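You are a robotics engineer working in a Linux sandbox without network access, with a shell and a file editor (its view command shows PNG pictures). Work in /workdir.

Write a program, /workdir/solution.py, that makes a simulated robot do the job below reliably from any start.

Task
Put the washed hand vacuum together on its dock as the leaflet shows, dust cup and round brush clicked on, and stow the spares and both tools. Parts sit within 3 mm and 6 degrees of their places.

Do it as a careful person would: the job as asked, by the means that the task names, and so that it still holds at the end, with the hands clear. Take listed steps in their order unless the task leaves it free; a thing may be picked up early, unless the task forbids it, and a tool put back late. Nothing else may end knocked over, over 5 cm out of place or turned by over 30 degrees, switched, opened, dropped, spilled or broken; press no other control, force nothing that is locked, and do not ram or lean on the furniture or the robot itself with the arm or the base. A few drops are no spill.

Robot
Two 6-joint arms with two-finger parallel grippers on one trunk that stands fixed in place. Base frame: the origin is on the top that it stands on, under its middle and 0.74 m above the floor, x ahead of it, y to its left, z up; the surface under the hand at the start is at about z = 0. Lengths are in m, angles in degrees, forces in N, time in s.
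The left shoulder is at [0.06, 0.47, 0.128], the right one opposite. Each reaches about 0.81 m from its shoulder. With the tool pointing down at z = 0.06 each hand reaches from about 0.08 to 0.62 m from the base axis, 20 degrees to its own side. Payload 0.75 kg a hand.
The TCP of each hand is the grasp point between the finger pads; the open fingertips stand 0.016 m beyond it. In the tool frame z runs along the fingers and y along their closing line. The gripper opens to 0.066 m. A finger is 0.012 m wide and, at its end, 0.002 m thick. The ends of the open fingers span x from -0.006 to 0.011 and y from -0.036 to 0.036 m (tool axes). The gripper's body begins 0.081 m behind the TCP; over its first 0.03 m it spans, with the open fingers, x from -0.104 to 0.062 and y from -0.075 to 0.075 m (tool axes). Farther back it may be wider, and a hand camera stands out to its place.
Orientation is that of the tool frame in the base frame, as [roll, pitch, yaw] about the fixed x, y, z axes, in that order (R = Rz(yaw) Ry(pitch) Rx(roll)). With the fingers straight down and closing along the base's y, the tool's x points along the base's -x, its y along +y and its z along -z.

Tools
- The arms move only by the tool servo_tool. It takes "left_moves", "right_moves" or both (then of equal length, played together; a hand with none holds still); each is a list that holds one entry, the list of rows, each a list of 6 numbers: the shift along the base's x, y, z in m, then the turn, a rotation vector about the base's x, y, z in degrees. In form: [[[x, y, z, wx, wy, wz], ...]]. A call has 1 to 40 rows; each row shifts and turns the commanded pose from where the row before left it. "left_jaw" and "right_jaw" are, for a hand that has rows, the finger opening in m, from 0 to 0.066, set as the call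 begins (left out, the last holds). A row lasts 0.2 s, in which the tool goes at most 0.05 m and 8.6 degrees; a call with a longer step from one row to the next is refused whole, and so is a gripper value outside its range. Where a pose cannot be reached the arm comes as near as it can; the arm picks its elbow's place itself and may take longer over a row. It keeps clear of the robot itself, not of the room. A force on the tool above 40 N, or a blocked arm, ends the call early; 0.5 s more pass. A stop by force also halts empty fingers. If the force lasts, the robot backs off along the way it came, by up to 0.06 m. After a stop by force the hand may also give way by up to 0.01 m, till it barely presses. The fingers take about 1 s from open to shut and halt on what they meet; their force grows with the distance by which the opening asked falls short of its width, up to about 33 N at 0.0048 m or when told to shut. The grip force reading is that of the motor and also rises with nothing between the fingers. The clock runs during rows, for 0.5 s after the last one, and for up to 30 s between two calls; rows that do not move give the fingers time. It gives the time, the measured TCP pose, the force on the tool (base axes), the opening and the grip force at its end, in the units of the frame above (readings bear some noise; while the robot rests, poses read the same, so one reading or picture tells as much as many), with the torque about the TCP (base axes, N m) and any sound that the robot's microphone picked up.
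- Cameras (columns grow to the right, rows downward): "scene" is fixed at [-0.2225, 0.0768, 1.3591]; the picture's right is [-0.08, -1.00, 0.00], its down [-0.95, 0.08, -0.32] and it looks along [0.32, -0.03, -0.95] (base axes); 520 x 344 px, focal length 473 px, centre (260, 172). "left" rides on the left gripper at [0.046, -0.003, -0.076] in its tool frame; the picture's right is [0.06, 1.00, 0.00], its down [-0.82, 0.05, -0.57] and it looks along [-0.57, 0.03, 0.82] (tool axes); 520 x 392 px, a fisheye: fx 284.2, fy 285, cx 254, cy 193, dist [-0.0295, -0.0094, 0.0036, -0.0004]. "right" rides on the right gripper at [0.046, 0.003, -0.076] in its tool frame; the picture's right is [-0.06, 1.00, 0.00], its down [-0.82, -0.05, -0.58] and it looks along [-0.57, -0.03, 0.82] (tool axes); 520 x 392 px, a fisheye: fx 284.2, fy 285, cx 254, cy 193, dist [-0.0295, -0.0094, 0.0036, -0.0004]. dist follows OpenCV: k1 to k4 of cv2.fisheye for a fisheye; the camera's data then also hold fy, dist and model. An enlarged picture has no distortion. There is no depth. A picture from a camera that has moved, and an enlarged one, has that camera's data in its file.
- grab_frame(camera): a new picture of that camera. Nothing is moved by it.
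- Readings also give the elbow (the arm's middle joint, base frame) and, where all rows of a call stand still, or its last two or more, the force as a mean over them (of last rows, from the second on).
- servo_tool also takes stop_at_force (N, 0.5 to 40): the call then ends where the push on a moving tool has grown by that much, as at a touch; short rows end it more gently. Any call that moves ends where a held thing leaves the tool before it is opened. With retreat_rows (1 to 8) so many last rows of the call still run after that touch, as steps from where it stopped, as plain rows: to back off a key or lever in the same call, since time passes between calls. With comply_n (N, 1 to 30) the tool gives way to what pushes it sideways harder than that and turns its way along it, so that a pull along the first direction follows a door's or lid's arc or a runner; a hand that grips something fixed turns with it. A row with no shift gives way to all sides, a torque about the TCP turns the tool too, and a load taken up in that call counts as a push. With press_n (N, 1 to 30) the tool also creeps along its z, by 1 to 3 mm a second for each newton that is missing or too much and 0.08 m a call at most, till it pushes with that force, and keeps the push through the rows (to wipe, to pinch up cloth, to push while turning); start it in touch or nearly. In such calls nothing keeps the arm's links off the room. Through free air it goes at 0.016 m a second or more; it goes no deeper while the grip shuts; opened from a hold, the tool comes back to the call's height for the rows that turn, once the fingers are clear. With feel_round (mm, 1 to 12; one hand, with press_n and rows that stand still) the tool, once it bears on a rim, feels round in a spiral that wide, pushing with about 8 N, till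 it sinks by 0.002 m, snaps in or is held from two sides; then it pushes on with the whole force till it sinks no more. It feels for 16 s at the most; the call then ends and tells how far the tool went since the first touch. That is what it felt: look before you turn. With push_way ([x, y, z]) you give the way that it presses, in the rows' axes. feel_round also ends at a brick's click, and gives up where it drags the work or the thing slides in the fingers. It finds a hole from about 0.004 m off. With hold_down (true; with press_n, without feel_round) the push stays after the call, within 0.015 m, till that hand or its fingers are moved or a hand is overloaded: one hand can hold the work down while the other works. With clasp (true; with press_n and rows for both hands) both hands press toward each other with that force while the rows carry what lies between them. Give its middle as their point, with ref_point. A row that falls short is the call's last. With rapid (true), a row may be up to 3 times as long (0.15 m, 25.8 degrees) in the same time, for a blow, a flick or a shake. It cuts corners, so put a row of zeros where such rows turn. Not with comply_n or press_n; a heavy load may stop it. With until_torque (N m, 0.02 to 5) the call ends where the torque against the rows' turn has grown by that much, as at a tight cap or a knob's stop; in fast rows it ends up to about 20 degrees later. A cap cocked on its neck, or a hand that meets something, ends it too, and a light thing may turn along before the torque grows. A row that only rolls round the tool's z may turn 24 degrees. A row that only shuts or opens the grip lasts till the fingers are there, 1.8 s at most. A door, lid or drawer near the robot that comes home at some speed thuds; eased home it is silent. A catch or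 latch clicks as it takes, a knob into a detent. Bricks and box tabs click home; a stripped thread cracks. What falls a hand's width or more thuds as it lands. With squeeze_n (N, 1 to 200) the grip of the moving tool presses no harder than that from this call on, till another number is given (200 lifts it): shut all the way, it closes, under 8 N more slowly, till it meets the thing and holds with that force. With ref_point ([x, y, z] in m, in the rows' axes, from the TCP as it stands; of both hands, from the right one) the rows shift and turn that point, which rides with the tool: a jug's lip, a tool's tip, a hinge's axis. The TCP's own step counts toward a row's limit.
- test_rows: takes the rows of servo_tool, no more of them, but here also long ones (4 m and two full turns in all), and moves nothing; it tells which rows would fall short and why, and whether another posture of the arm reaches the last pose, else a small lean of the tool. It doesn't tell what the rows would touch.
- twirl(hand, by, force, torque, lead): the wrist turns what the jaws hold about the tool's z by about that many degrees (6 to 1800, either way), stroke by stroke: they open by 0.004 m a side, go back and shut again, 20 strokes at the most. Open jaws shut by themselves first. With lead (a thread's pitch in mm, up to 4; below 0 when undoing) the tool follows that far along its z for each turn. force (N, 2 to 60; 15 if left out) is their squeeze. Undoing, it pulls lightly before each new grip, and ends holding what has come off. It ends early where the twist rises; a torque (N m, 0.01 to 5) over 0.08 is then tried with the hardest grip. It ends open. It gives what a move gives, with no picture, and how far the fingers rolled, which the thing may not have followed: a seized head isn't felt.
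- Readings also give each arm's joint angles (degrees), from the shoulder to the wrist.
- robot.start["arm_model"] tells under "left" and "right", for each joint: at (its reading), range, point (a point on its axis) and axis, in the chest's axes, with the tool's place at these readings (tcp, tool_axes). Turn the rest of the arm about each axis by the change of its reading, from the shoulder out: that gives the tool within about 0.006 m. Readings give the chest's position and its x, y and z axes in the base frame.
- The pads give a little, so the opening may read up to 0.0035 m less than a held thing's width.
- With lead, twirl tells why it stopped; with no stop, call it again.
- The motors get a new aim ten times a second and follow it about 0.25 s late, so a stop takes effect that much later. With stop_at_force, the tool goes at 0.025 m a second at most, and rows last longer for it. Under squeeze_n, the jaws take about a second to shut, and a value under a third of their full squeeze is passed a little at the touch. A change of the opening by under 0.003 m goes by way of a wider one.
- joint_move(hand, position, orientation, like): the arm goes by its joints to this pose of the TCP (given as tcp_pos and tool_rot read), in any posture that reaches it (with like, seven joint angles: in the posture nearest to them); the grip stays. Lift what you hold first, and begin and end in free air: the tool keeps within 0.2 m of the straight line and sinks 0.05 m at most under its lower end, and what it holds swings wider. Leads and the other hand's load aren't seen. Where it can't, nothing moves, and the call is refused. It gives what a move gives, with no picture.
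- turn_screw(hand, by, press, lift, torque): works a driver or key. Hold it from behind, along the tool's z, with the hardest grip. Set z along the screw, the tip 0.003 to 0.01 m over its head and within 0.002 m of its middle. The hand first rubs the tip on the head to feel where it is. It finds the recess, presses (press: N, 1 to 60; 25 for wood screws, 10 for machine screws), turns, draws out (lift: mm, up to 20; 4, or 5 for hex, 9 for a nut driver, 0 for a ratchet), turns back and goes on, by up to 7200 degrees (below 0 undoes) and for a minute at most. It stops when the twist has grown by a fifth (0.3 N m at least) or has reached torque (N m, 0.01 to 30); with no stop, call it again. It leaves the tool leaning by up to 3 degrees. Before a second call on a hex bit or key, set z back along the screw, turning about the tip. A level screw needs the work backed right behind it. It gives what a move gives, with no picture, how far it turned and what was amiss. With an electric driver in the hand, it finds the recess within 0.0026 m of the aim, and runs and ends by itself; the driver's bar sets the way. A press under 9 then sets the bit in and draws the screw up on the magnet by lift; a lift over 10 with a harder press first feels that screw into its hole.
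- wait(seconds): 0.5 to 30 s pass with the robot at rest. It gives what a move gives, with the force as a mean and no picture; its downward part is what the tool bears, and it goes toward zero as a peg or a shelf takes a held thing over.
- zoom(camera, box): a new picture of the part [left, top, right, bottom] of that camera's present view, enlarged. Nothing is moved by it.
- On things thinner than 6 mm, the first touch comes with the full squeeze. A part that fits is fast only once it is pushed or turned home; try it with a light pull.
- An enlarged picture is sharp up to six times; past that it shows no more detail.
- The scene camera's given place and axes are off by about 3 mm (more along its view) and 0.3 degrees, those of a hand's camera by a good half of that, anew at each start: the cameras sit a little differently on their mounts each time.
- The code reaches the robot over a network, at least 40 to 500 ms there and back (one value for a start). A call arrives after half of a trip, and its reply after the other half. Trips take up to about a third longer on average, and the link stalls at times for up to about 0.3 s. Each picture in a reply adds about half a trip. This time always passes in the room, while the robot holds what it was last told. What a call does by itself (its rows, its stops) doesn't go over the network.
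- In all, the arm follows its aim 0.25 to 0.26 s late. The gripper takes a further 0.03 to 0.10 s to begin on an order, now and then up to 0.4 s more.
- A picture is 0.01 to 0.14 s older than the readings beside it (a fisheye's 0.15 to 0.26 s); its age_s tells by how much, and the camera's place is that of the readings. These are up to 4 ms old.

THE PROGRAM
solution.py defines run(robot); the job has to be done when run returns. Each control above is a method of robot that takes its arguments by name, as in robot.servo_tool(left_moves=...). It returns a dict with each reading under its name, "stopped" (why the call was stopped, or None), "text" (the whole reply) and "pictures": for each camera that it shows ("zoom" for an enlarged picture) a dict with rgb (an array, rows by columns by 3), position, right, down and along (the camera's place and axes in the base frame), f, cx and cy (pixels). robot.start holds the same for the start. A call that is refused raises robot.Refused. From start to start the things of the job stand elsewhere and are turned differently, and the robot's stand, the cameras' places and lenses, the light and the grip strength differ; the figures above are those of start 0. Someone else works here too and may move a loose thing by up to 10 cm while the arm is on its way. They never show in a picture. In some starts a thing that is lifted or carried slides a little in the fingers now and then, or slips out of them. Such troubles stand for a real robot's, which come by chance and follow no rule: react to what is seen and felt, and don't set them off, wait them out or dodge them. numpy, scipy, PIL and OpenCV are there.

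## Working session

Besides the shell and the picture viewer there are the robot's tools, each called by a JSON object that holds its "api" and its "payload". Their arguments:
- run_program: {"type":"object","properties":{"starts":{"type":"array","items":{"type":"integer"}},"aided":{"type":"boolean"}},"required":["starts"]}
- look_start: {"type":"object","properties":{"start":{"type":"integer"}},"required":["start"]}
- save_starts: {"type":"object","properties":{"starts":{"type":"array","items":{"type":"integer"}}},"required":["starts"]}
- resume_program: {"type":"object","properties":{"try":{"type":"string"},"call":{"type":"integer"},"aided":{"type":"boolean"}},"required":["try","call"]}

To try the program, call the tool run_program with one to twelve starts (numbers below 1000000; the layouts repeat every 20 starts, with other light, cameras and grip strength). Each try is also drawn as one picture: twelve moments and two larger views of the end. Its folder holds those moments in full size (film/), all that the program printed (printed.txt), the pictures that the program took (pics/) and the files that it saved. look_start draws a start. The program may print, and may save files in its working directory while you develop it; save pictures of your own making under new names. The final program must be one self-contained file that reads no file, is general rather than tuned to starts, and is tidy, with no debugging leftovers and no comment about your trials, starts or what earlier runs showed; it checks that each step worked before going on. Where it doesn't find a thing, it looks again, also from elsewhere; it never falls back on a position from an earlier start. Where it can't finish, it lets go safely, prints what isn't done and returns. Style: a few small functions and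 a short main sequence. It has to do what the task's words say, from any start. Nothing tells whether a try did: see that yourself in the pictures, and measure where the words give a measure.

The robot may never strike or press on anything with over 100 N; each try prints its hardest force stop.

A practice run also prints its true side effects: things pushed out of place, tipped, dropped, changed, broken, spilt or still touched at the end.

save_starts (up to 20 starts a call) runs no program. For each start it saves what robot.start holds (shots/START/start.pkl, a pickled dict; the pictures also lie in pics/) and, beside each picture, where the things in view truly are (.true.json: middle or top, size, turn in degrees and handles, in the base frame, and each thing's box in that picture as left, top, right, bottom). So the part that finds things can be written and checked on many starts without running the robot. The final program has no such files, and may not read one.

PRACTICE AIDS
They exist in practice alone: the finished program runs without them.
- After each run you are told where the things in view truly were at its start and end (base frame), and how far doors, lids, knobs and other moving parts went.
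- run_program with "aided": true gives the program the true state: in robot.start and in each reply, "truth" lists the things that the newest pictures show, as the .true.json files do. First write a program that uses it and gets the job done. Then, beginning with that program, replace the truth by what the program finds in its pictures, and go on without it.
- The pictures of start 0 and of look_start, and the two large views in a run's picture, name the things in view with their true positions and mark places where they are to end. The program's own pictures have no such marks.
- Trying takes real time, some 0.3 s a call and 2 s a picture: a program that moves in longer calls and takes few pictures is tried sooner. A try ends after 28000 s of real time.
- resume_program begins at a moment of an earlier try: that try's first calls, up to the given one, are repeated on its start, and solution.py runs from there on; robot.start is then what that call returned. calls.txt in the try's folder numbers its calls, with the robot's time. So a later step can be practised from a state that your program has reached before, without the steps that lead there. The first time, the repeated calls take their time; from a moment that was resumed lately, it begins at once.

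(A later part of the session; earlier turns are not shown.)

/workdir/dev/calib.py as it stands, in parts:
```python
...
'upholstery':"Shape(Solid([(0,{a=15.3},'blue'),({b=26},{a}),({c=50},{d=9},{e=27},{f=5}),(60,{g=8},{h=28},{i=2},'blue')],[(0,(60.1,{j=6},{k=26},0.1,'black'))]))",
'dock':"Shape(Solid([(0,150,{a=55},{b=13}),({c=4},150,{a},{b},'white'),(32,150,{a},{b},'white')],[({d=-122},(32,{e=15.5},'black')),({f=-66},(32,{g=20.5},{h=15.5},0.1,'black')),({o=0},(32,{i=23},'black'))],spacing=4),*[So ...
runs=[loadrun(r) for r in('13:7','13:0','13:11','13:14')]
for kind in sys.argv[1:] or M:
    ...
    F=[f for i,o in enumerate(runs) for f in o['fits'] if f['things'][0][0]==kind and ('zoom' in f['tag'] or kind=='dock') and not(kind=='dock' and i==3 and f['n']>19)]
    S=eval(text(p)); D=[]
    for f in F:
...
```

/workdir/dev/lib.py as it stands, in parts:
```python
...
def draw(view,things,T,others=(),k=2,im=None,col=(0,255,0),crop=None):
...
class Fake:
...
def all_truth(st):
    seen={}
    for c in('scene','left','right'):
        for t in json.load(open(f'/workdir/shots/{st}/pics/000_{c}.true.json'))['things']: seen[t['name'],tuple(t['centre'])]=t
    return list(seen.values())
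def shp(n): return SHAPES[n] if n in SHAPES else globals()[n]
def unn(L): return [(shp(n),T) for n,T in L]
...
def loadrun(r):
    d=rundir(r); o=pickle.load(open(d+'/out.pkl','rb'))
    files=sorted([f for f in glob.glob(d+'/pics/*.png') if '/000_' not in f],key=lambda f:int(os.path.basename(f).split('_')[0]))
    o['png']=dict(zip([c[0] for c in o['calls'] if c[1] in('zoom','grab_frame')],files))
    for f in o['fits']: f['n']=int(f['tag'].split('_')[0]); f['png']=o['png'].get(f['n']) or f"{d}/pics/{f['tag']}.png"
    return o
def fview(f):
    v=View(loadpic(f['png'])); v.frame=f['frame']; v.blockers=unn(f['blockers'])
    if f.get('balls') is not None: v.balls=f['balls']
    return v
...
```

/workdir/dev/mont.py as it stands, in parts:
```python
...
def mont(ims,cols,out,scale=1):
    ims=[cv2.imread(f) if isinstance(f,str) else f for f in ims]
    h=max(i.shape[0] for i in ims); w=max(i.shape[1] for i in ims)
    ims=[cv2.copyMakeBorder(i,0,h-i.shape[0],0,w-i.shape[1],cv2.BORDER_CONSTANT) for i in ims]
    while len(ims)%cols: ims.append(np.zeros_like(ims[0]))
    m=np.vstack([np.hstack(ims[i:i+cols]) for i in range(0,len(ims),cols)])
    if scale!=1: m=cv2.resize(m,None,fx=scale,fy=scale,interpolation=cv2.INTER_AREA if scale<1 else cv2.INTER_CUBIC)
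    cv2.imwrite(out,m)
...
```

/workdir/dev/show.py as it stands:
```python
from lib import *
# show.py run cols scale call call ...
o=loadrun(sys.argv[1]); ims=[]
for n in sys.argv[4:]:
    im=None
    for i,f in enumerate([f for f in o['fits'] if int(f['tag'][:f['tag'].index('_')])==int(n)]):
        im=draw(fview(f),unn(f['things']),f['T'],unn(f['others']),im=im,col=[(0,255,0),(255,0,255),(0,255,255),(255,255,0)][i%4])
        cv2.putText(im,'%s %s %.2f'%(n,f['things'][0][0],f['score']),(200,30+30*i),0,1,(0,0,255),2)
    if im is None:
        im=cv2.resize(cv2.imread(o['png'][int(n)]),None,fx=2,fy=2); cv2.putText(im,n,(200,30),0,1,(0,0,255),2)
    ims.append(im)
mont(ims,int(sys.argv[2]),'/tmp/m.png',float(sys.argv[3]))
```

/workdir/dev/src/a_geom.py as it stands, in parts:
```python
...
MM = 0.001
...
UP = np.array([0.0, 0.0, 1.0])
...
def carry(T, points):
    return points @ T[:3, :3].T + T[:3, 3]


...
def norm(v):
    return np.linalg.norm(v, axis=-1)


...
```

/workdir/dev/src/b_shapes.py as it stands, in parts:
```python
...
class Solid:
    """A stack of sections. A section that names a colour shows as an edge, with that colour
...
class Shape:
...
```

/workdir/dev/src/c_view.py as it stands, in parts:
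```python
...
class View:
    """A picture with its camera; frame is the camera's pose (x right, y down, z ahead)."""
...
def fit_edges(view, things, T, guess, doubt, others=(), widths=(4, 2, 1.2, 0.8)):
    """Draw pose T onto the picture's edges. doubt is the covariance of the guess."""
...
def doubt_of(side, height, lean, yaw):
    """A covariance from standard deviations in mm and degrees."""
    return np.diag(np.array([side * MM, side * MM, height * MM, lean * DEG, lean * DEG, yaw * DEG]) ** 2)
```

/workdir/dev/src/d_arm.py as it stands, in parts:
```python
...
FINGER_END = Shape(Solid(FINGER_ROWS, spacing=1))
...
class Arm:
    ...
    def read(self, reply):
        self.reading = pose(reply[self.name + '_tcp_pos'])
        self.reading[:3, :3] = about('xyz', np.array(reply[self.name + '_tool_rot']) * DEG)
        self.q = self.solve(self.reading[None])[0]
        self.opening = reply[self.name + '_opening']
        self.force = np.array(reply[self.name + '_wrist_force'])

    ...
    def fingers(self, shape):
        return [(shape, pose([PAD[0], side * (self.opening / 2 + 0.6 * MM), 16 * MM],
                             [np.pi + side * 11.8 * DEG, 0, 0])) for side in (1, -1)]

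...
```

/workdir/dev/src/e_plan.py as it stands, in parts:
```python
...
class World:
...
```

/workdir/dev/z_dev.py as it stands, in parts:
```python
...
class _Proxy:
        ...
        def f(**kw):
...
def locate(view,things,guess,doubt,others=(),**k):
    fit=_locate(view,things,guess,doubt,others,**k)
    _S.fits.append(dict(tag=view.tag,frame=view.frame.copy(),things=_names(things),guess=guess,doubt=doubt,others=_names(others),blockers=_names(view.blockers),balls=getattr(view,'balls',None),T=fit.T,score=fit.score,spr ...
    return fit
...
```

View /tmp/m.png

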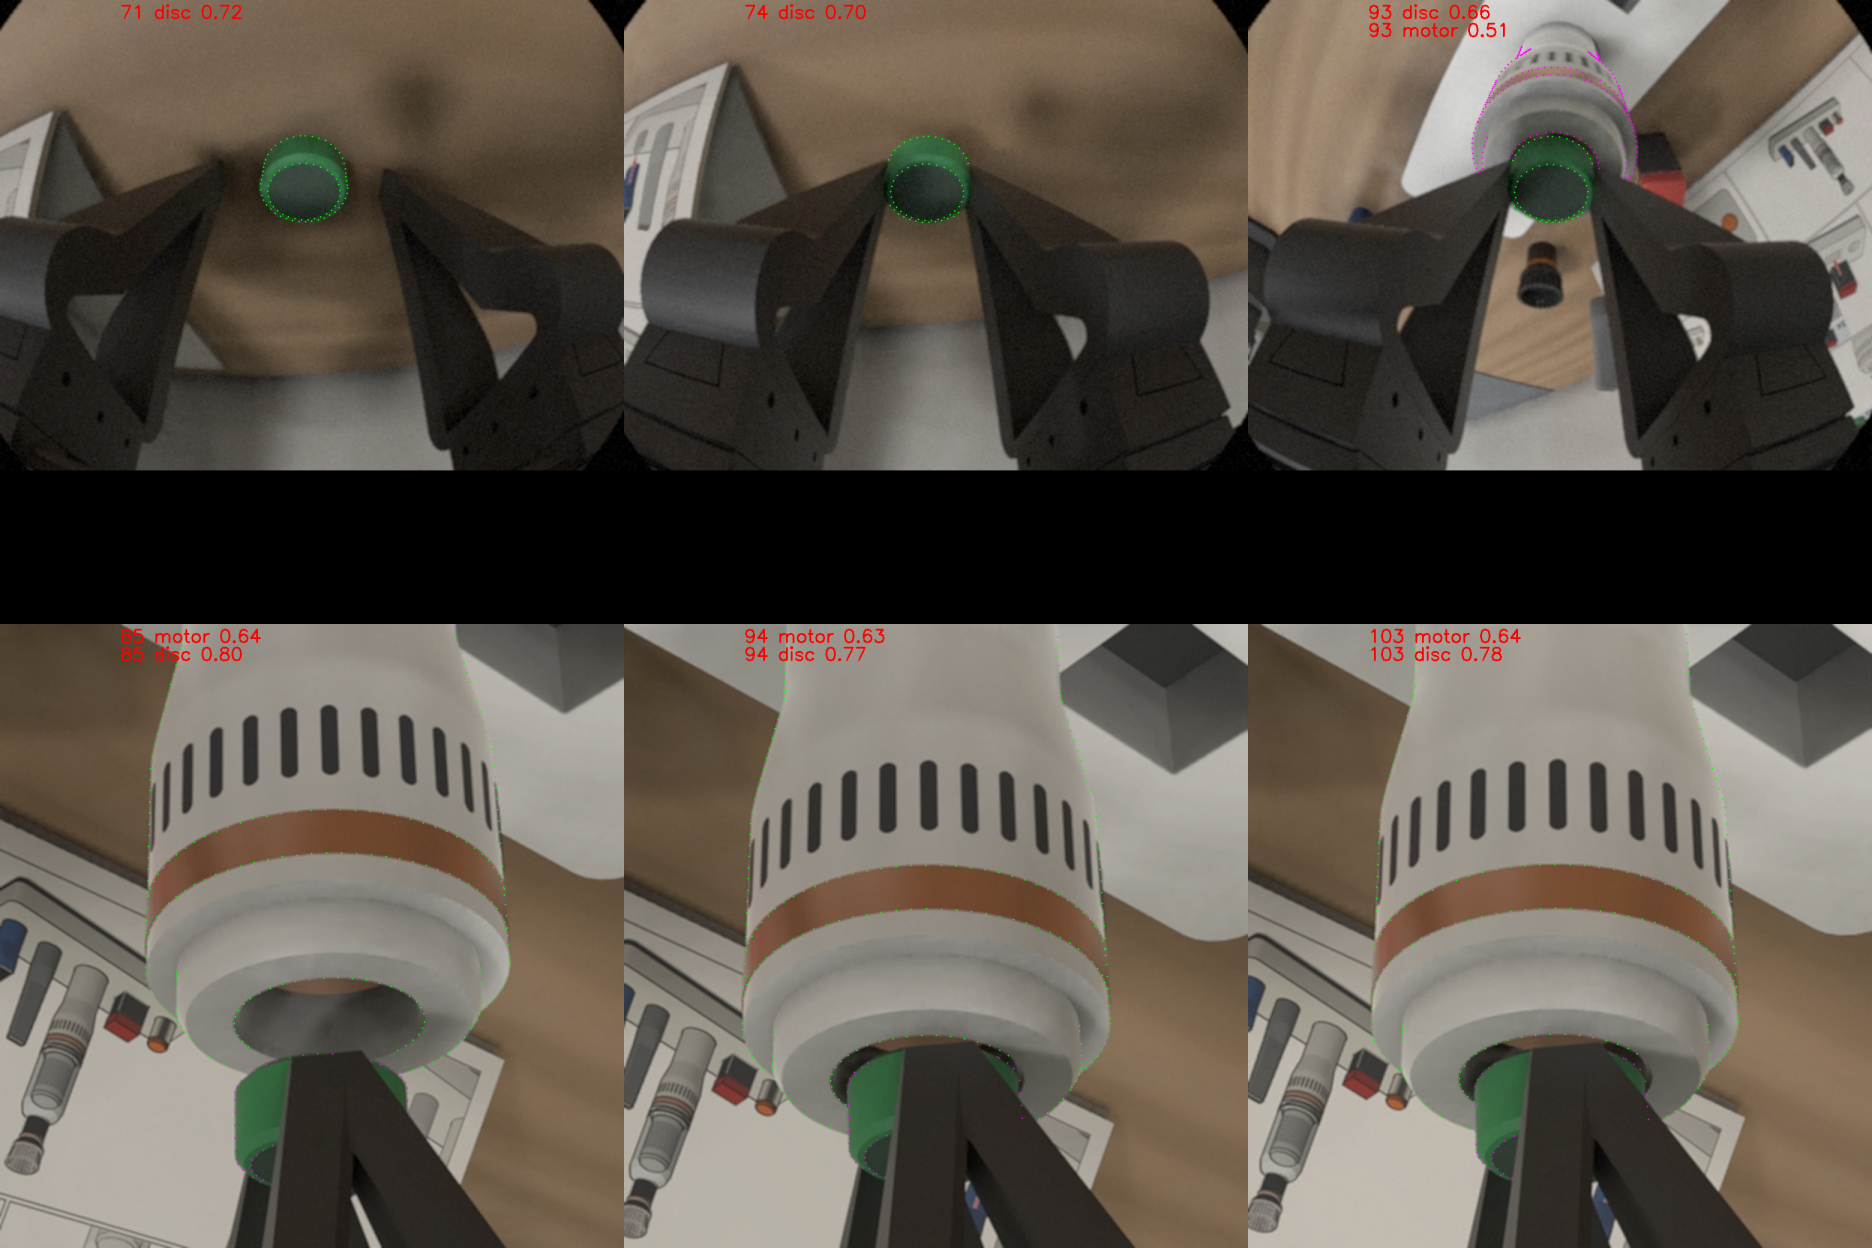

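```bash
cd /workdir/dev; ./lg 14:2 114 260 "TROUBLE|STOPPED|SOUND|in\?|down" | head -30; for r in 14:7 14:2 14:14; do ./lg $r 0 9999 "=====|staged|in\?|END" | awk '/===== battery/{p=1} p' | cut -c1-150; done
```

```text
123 down 23.09 [0.15 0.7 22.6 -0.0 0.0 0.0] [-0.7 1.2 5.4]
124 down 19.09 [1.16 0.1 22.8 -0.3 -0.2 0.0] [0.5 0.3 8.3]
126 in? [-0.32 0.77 22.7 -0.4 -0.3 0.2] [0.5 0.3 8.3] disc xyz [353, 111, 146] yaw 43.0 tilt 1 foot 140
137 down 22.60 [-0.37 -0.8 22.5 -0.0 -0.2 0.0] [1.8 -0.9 6.5]
138 down 18.60 [0.57 -2.0 22.6 -0.6 -0.3 -0.0] [-0.7 -1.5 9.6]
140 in? [-0.69 -0.27 22.2 -1.1 -0.0 0.1] [-0.7 -1.5 9.6] disc xyz [352, 109, 145] yaw 41.0 tilt 1 foot 139
152 down 22.13 [0.52 -1.0 22.3 -0.0 -0.1 -0.1] [0.6 -0.7 5.2]
153 down 18.13 [1.31 -2.3 22.1 -0.5 -0.3 -0.2] [0.8 -2.6 10.3]
155 in? [0.47 -0.89 22.3 -0.8 -0.2 0.0] [0.8 -2.6 10.3] disc xyz [353, 109, 145] yaw 39.0 tilt 1 foot 139
164 down 22.05 [0.52 0.5 22.5 0.2 -0.1 -0.0] [0.5 -0.2 7.4]
165 down 18.05 [1.18 -1.2 21.9 -0.1 -0.5 -0.0] [1.8 0. 7.6]
167 in? [0.25 -0.26 21.9 -0.4 -0.1 0.1] [1.8 0. 7.6] disc xyz [353, 110, 145] yaw 39.0 tilt 0 foot 139
175 down 22.29 [-0.21 -0.0 22.1 0.0 0.2 -0.0] [-0.2 -1.5 4.9]
176 down 18.29 [1.02 -2.0 22.3 -0.4 -0.3 0.0] [2.3 -0.5 10.4]
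178 in? [-0.71 -0.34 22.2 -1.0 -0.1 0.2] [2.3 -0.5 10.4] disc xyz [353, 109, 145] yaw 38.0 tilt 1 foot 139
191 down 21.64 [0.16 -0.2 21.6 0.0 0.0 0.0] [-0.1 0.3 5.4]
192 down 17.64 [1.2 -1.07 21.9 -0.2 -0.3 0.0] [1.5 -2.5 9.5]
194 in? [0.17 -0.15 21.7 -0.7 -0.3 0.3] [1.5 -2.5 9.5] disc xyz [353, 110, 145] yaw 37.0 tilt 1 foot 139
202 down 21.62 [-0.21 -0.8 22.0 -0.0 0.2 -0.1] [0.8 -1.8 4.7]
203 STOPPED stopped in row 3 (left hand): the held thing left the tool; the commanded pose is now the measured one
203 TROUBLE the disc slipped out of the fingers
213 TROUBLE the disc is not where it was
221 TROUBLE the disc is not where it was
229 TROUBLE the disc is not where it was
226 ===== battery inf left 0.03 0.00
226 staged 4.31 right 0.03 10.0 [0.1 -0.1 0.]
253 ===== battery 1.36 left 0.03 30.00
289 in? [0.47 -1.65 -0. -0.3 1.0 0.0] [0.5 3.5 12.9] battery xyz [348, 85, 39] yaw 89.0 tilt 0 foot 8
294 END [0.81 -1.21 0.2 -0.3 -1.0 -0.1] battery xyz [347, 85, 39] yaw 89.0 tilt 0 foot 8
297 ===== filter 0.28 left 0.03 10.00
336 in? [1.02 -1.06 0.1 -0.0 -0.1 -0.0] [-0.3 -1.1 15.] filter xyz [349, 141, 35] yaw -76.0 tilt 1 foot 8
341 END [-0.6 -1.6 1.19 0.39 0.3 -0.2] filter xyz [349, 141, 36] yaw -76.0 tilt 0 foot 8
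344 ===== crevice 0.26 right 0.01 20.00
378 in? [0.51 0.57 0.3 -0.9 0.4 0.0] [2.1 -0.1 14.3] crevice xyz [345, -43, 90] yaw 89.0 tilt 1 foot 32
383 END [0.09 0.9 0.54 -0.1 -0. -0.2] crevice xyz [344, -44, 90] yaw 89.0 tilt 0 foot 32
386 ===== upholstery 0.55 right 0.06 10.00
423 in? [0.56 0.6 0.35 -0.3 0.0 0.4] [2.7 2.3 17.1] upholstery xyz [344, -96, 62] yaw 89.0 tilt 0 foot 32
428 END [-2.68 3. 1.69 -0.2 0.5 0.6] upholstery xyz [343, -96, 62] yaw 89.0 tilt 0 foot 32
234 ===== battery 1.22 left 0.03 10.00
278 in? [0.28 -1.35 0.3 -0.5 0.0 -0.6] [-2.6 2.2 6.1] battery xyz [349, 177, 39] yaw -87.0 tilt 1 foot 8
283 END [0.98 -0.67 0.0 0.3 -0.1 0.0] battery xyz [350, 177, 39] yaw -87.0 tilt 0 foot 8
286 ===== filter 0.31 left 0.03 10.00
334 in? [0.81 -1.38 0.2 -0.0 0.2 -0.3] [0. 1.5 17.2] filter xyz [375, 309, 28] yaw -118.0 tilt 0 foot 0 | filter xyz [347, 233, 35] yaw 46.0 tilt 0 fo
339 END [-1.07 -1.81 1.0 0.4 0.2 -0.7] filter xyz [375, 309, 28] yaw -118.0 tilt 0 foot 0 | filter xyz [346, 233, 36] yaw 46.0 tilt 0 foot 8
342 ===== crevice 0.21 left 0.01 20.00
382 in? [-0.08 -0.03 0.5 -0.0 -0.1 -0.0] [2.8 -2.5 10.4] crevice xyz [356, 49, 90] yaw -87.0 tilt 0 foot 32
387 END [-0.91 -1.57 0.9 0.2 -0.1 -0.7] crevice xyz [355, 48, 90] yaw -87.0 tilt 0 foot 32
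390 ===== upholstery 0.68 right 0.06 20.00
432 in? [-0.36 0.94 0.3 -0.2 0.0 0.1] [2.6 1.6 12.5] upholstery xyz [358, -3, 62] yaw 93.0 tilt 0 foot 32
437 END [-2.94 2.98 1.8 -0.7 0.2 0.6] upholstery xyz [359, -3, 62] yaw 93.0 tilt 0 foot 32
516 ===== battery 2.26 left 0.03 20.00
556 in? [0.22 -1.86 0.0 -0.1 0.2 0.1] [1.1 2.1 14.] battery xyz [313, 55, 39] yaw -89.0 tilt 0 foot 8
561 END [0.48 -0.14 0.0 0.6 0.0 -0.3] battery xyz [313, 56, 39] yaw -89.0 tilt 0 foot 8
564 ===== filter 0.27 left 0.03 10.00
607 in? [0.18 -1.62 0.3 -0.5 0.2 -0.4] [-0.7 1.7 17.2] filter xyz [184, 426, 28] yaw -39.0 tilt 0 foot 0 | filter xyz [312, 111, 35] yaw 3.0 tilt 0 fo
612 END [-0.37 -2.05 0.9 0.2 0.2 -0.2] filter xyz [184, 426, 28] yaw -39.0 tilt 0 foot 0 | filter xyz [312, 111, 36] yaw 3.0 tilt 0 foot 8
615 ===== crevice 0.18 right 0.01 20.00
649 in? [0.53 0.62 0.4 -0.6 0.2 -1.1] [0.7 0.4 15.1] crevice xyz [316, -73, 90] yaw 90.0 tilt 1 foot 32
654 END [0.28 0.78 0.3 0.2 0.3 -1.5] crevice xyz [315, -73, 90] yaw 90.0 tilt 0 foot 32
657 ===== upholstery 0.62 right 0.06 10.00
692 in? [0.27 0.26 0.4 -0.1 -0.1 0.0] [1.1 0. 17.3] upholstery xyz [316, -126, 62] yaw 91.0 tilt 0 foot 32
697 END [-1.84 2.4 1.5 0.07 0.4 0.3] upholstery xyz [317, -125, 62] yaw 91.0 tilt 0 foot 32
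```

```bash
cd /workdir/dev; cat > /tmp/mt.py <<'E'
import sys; sys.path.insert(0,'/workdir/dev')
from lib import *
ims=[]
for st in range(20):
    w=World(Fake(st)); out=[]
    for a in w.arms:
        v=View(w.robot.start['pictures'][a.name]); fit=locate(v,a.fingers(FINGER_END),a.reading,doubt_of(2,2,.15,.15),tries=2)
        out+=[round(fit.score,2),(a.mount[:3,3]/MM).round(1)]
        if st in(14,7,2): ims.append(draw(v,a.fingers(FINGER_END),fit.T,k=3)[330:800,250:1350])
    print(st,*out)
mont(ims,2,'/tmp/m.png',0.9)
E
python /tmp/mt.py
```

```text
0 0.6 [-0.1  0.9  1.9] 0.62 [-2.3  1.9  0.2]
1 0.54 [0.9 1.5 0.5] 0.55 [-2.7 -0.1  0. ]
2 0.61 [ 0.6 -0.3 -1. ] 0.6 [-0.9 -0.6  0.2]
3 0.56 [ 0.5  1.5 -1.7] 0.58 [-0.8 -0.4  3.5]
4 0.56 [-0.8 -0.3 -0.4] 0.62 [ 2.8 -0.3  0.4]
5 0.6 [1.5 0.6 0.1] 0.6 [-0.3  1.3  0.6]
6 0.55 [-2.2  0.3  2.2] 0.64 [-0.7 -0.2  1.6]
7 0.6 [-1.8 -0.3  2.1] 0.57 [ 0.7 -0.  -0. ]
8 0.56 [-0.7 -0.3 -1.6] 0.59 [-0.9  0.9 -0.6]
9 0.64 [-0.4 -1.4 -0.6] 0.64 [ 1.6  1.7 -0.3]
10 0.58 [-2.9  0.3  1.7] 0.63 [-1.  -0.6  1.7]
11 0.6 [ 1.3  1.  -5.8] 0.6 [-2.9  0.   0.3]
12 0.63 [-0.2 -0.   1.3] 0.62 [0.1 2.1 0.3]
13 0.58 [ 0.5 -1.  -2.2] 0.62 [ 1.6  0.5 -1.4]
14 0.57 [ 2.3  0.  -1.5] 0.57 [ 1.6  0.6 -1.2]
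15 0.62 [ 0.6  0.4 -2.4] 0.62 [-1.   1.1  2.6]
16 0.62 [-1.2  0.4  0. ] 0.57 [-0.8  2.1  1.1]
17 0.59 [ 0.9  0.4 -0.6] 0.62 [ 0.8  0.1 -3. ]
18 0.55 [-1.6  1.   2.2] 0.59 [-2.4  1.   0. ]
19 0.6 [0.8 0.4 1.7] 0.64 [-0.3  1.4  0.5]
```

View /tmp/m.png

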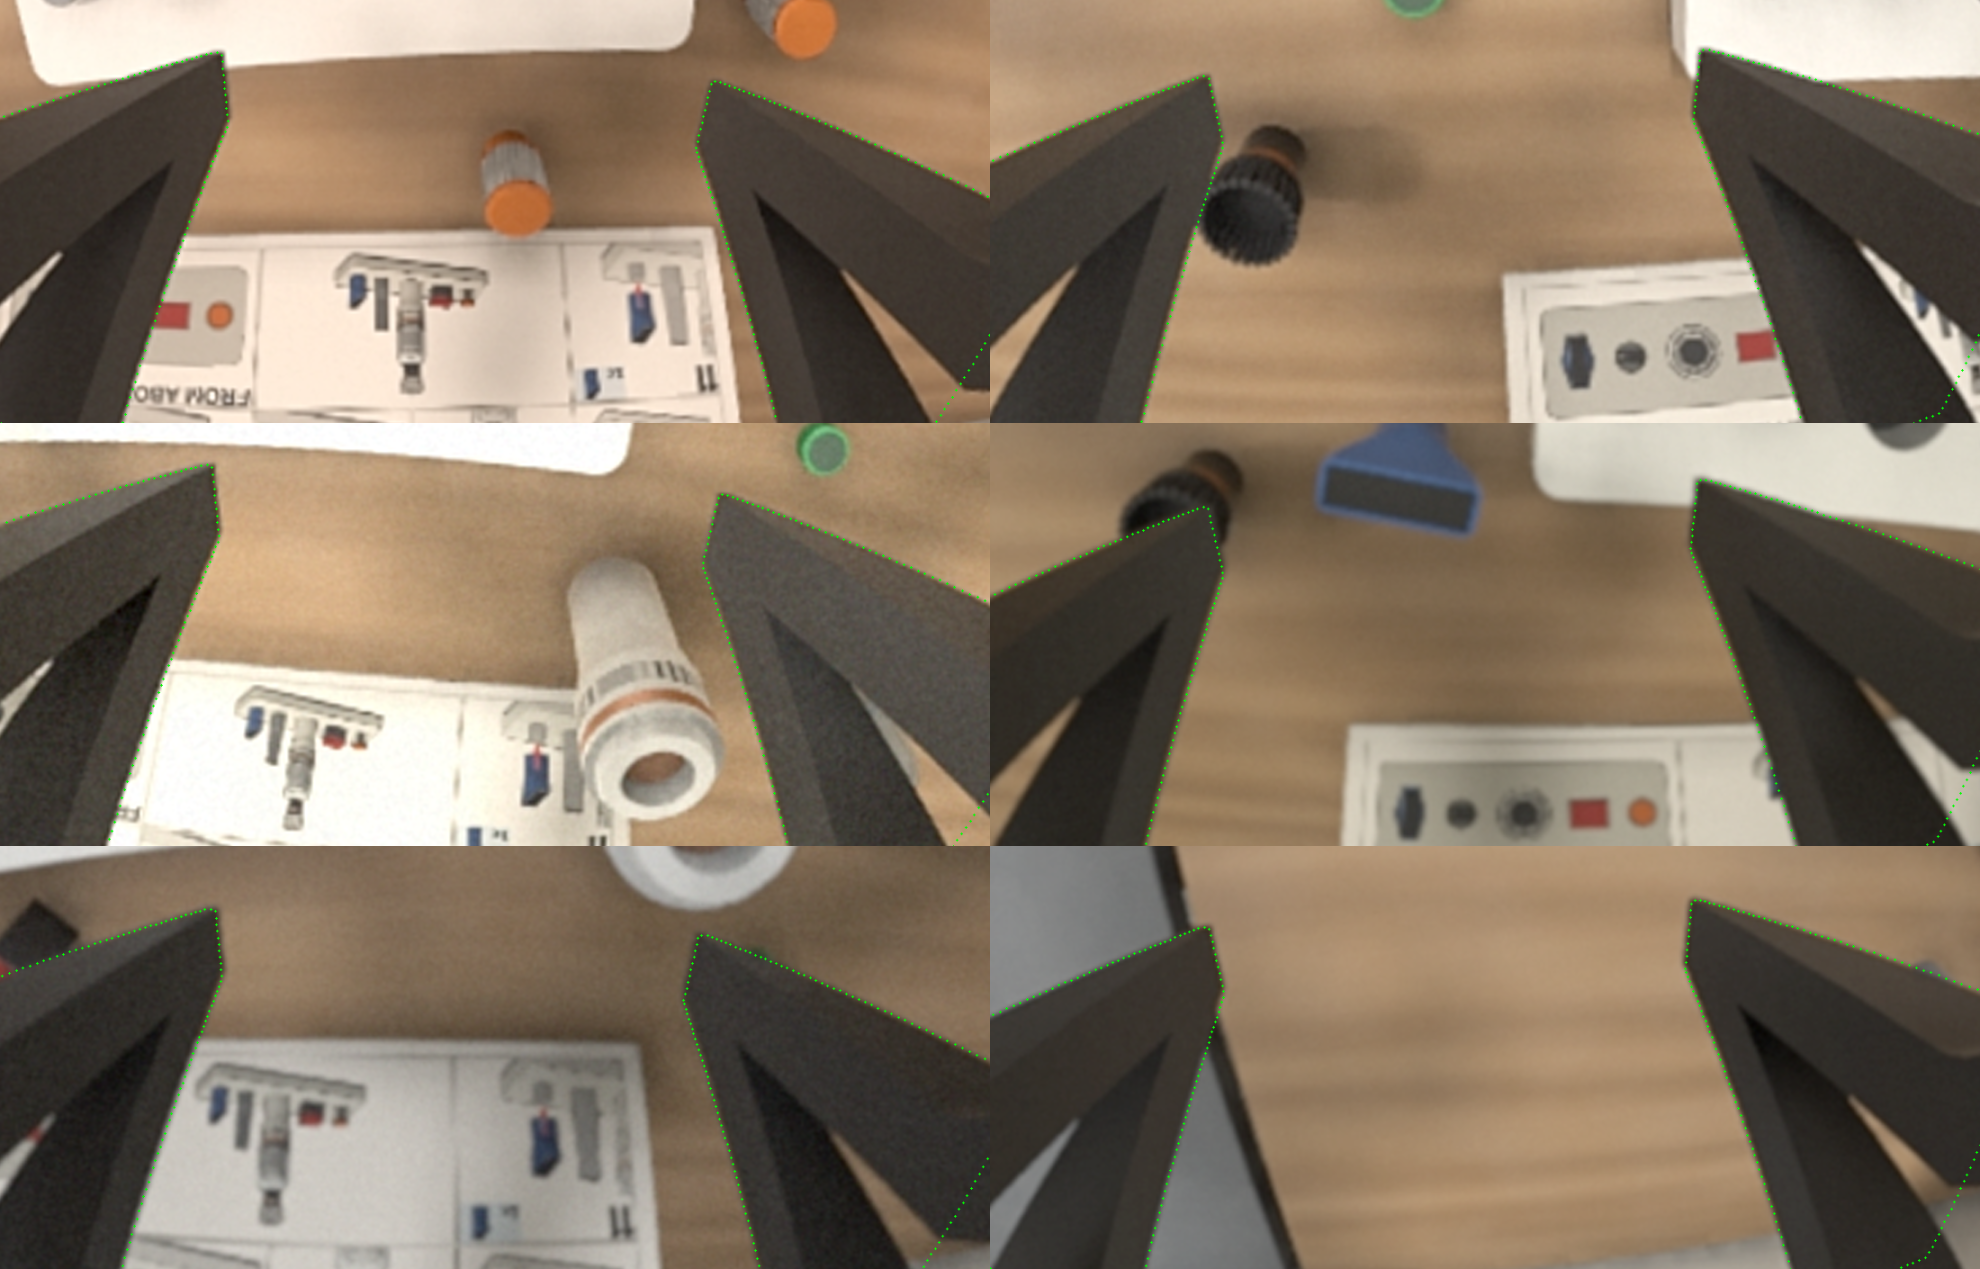

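```bash
cd /workdir/dev; cat > /tmp/gm.py <<'E'
import sys; sys.path.insert(0,'/workdir/dev')
from lib import *
import lib
runs={r:loadrun(r) for r in('13:7','13:0','13:11','13:14')}
for gamma in (1,1.6,2.2):
    res={}
    for r,o in runs.items():
        F=o['fits']
        for a,b in zip(F,F[1:]):
            if 'zoom' in b['tag'] and 'zoom' not in a['tag'] and a['things'][0][0]==b['things'][0][0]!='dock' and b['score']>0.3:
                d=[]
                for f in(a,b):
                    v=fview(f); v.tone=cv2.GaussianBlur(255*((v.rgb+25)/255)**gamma,(0,0),0.8)
                    G=b['T'] if f is b else a['T']
                    fit=fit_edges(v,unn(f['things']),G,G,doubt_of(5,5,1,2),unn(f['others']))
                    d.append(norm(carry(fit.T,UP*shp(f['things'][0][0]).height/2)-v.frame[:3,3]))
                res.setdefault(a['things'][0][0],[]).append((d[0]/d[1]-1)*100)
    print('gamma',gamma,' '.join('%s %.2f±%.2f'%(k,np.median(v),np.std(v)) for k,v in res.items()))
E
python /tmp/gm.py
```

```text
gamma 1 motor 0.09±0.26 disc 0.73±0.32 filter 0.72±0.55 guard 0.10±0.10 cup 0.31±0.22 battery 0.43±0.15 crevice 0.07±0.44 upholstery 0.64±0.62 brush 1.14±0.17
gamma 1.6 motor 0.09±0.33 disc 0.04±0.48 filter 0.69±0.86 guard 0.07±0.16 cup 0.10±0.57 battery 0.27±0.18 crevice 0.04±0.40 upholstery 0.29±0.65 brush 0.80±0.13
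gamma 2.2 motor 0.08±0.35 disc -0.24±0.58 filter 0.62±0.94 guard 0.05±0.25 cup 0.05±1.27 battery 0.05±0.22 crevice 0.00±0.40 upholstery -0.02±0.68 brush 0.51±0.10
```

```bash
cd /workdir/dev; python - <<'E'
from lib import *
for t in all_truth(7): print(t['name'],t['size'],t['foot_top_z'],t['centre'][2])
E
python show.py 14:7 3 0.6 428 422 341 144 383 294; ./lg 14:7 420 428
```

```text
charging dock [0.3, 0.11, 0.052] [0.0, 0.052] 0.026
motor unit [0.054, 0.054, 0.133] [0.0, 0.133] 0.067
scent disc [0.025, 0.025, 0.012] [0.0, 0.012] 0.006
pleated filter [0.03, 0.03, 0.055] [0.0, 0.055] 0.028
mesh guard [0.039, 0.039, 0.052] [0.0, 0.052] 0.026
spare battery [0.04, 0.03, 0.062] [0.0, 0.062] 0.031
pleated filter [0.03, 0.03, 0.055] [0.0, 0.055] 0.028
crevice tool [0.031, 0.031, 0.115] [0.0, 0.115] 0.058
upholstery tool [0.031, 0.056, 0.06] [0.0, 0.06] 0.03
dust cup [0.054, 0.054, 0.105] [0.0, 0.105] 0.053
round dusting brush [0.044, 0.044, 0.056] [0.0, 0.056] 0.028
leaflet [0.42, 0.193, 0.265] [0.0, 0.265] 0.133
420 down -2.68 [0.8 0.1 -0.19 0.1 -0.1 0.0] [2.1 0.2 9.3]
421 down -5.19 [0.81 0.7 -0.2 0.3 -0.1 -0.0] [2.7 2.3 17.1]
422 grip 0.81 202 [-0.07 -0.8 0.2 -0.6 0. 0.1]
422 sight right dock 0.72 222 [0.22 -0.3 -0.1 -0.0 -0.0 -0.0]
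423 sight left dock 0.62 97 [2.35 -1.7 -1.3 -0.0 -0.3 0.0]
423 watch 0.82 136 [-1.78 1.6 1.2 -0.1 0.3 0.5] ray [0.7 -0.5 -0.3]
423 in? [0.56 0.6 0.35 -0.3 0.0 0.4] [2.7 2.3 17.1] upholstery xyz [344, -96, 62] yaw 89.0 tilt 0 foot 32
425 opened [-0.4 -0.5 -0.1 0.21 0.29 -0.0]
428 sight left dock 0.73 97 [0.48 -1.2 -0.1 0.1 -0.0 0.0]
428 watch 0.85 166 [-2.68 3. 1.6 -0.2 0.5 0.6] ray [0.7 -0.5 -0.3]
428 END [-2.68 3. 1.69 -0.2 0.5 0.6] upholstery xyz [343, -96, 62] yaw 89.0 tilt 0 foot 32
```

View /tmp/m.png

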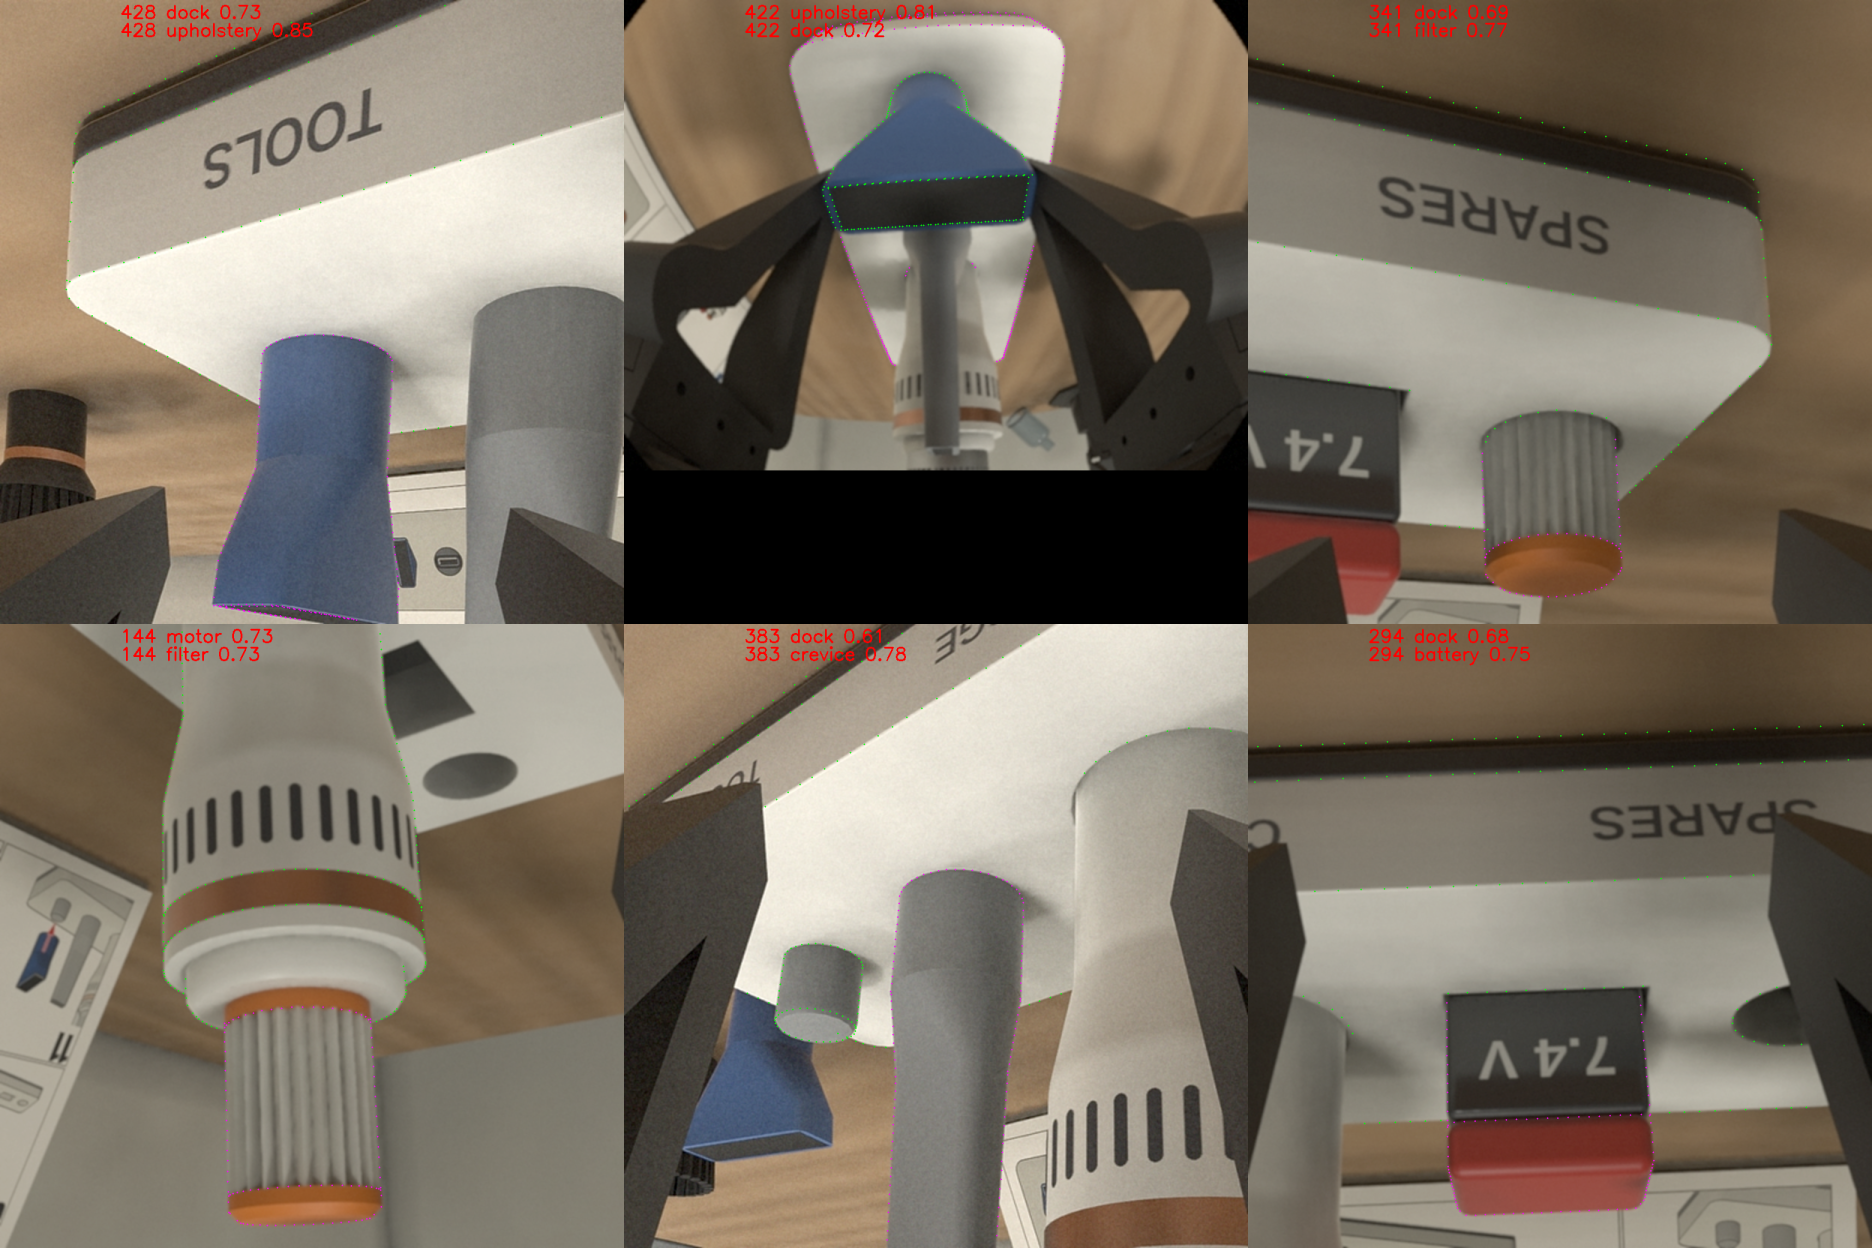

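```bash
cd /workdir/dev; python - <<'E'
s=open('calib.py').read()
i=s.index("'dock':\"");j=s.index("runs=[")
s=s[:i]+"""'dock':"Shape(Solid([(0,{p=148},{p}-95,10.5),({c=8},{p},{p}-95,10.5),({c}+0.01,150,55,{b=12.3},'white'),(32,150,55,{b},'white')],[(-122,(32,{e=15.7},'black')),(-66,(32,{g=20.7},{h=15.7},0.1,'black')),(0,(32,{i=23.2},'black'))],spacing=4),*[Solid([(32,{j=11},'grey'),({k=50},{j}),(52,{l=10.3},'grey')],x=x) for x in (64,116)])"}
"""+s[j:]
s=s.replace("'13:14')]","'13:14','14:7','14:2','14:14')]").replace("    S=eval(text(p)); D=[]","    F=F[::max(1,len(F)//70)]\n    S=eval(text(p)); D=[]")
open('calib.py','w').write(s)
E
python calib.py dock motor filter disc guard upholstery
```

```text
dock Shape(Solid([(0,147.35,147.35-95,10.5),(8.67,147.35,147.35-95,10.5),(8.67+0.01,150,55,12.47,'white'),(32,150,55,12.47,'white')],[(-122,(32,15.76,'black')),(-66,(32,20.86,15.78,0.1,'black')),(0,(32,23.30,'black'))],spacing=4),*[Solid([(32,11.07,'grey'),(50.02,11.07),(52,10.04,'grey')],x=x) for x in (64,116)]) 
  sd [0.04 0.03 0.09 0.02 0.03 0.02 0.02 0.01 0.09 0.02] scores [0.8  0.87 0.8  0.73 0.77 0.71 0.75 0.85 0.85 0.79]
motor Shape(Solid([(0,19.65,'white'),(4.18,22.50),(65.92,22.50),(88.52,26.98),(113.80,26.98,'copper'),(120.96,26.98,'white'),(125.03,26.98),(125.03+0.01,22.50),(131.02,22.50),(133,21.18)],[(0,(133,14.10,'copper'))])) 
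  sd [0.18 0.17 0.02 0.1  0.07 0.03 0.02 0.02 0.02 0.02 0.04 0.03 0.02] scores [0.63 0.69 0.66 0.76 0.57 0.67 0.47 0.62 0.59 0.58]
filter Shape(Solid([(0,11.16,'orange'),(2.01,12.67),(12.08,12.67),(12.08+0.01,14.93),(16.08,14.93,'white'),(49.91,14.93,'orange'),(53.08,14.93),(55,13.01)])) 
  sd [0.08 0.08 0.03 0.05 0.02 0.05 0.05 0.05 0.07] scores [0.79 0.79 0.72 0.71 0.75 0.76 0.77 0.75 0.76 0.71]
disc Shape(Solid([(0,11.05,'green'),(1.29,12.5),(10.98,12.5),(12.29,11.27)],[(0,(12.29+0.1,10.24,'felt'))])) 
  sd [0.07 0.04 0.05 0.04 0.03 0.01] scores [0.68 0.87 0.8  0.85 0.86 0.72 0.85 0.82 0.75 0.77]
guard Shape(Solid([(0,19.61,'steel'),(48.76,19.61),(52,17.04,'grey')])) 
  sd [0.03 0.07 0.04] scores [0.62 0.67 0.47 0.45 0.52 0.49 0.63 0.55 0.55 0.66]
upholstery Shape(Solid([(0,15.38,'blue'),(25.98,15.38),(49.93,10.02,27.83,6.33),(60,8.07,27.89,1.05,'blue')],[(0,(60.1,8.07,25.94,0.1,'black'))])) 
  sd [0.02 0.08 0.16 0.15 0.09 0.35 0.03 0.06 0.17 0.03 0.06] scores [0.74 0.84 0.87 0.89 0.88 0.89 0.85 0.88 0.86 0.86]
```

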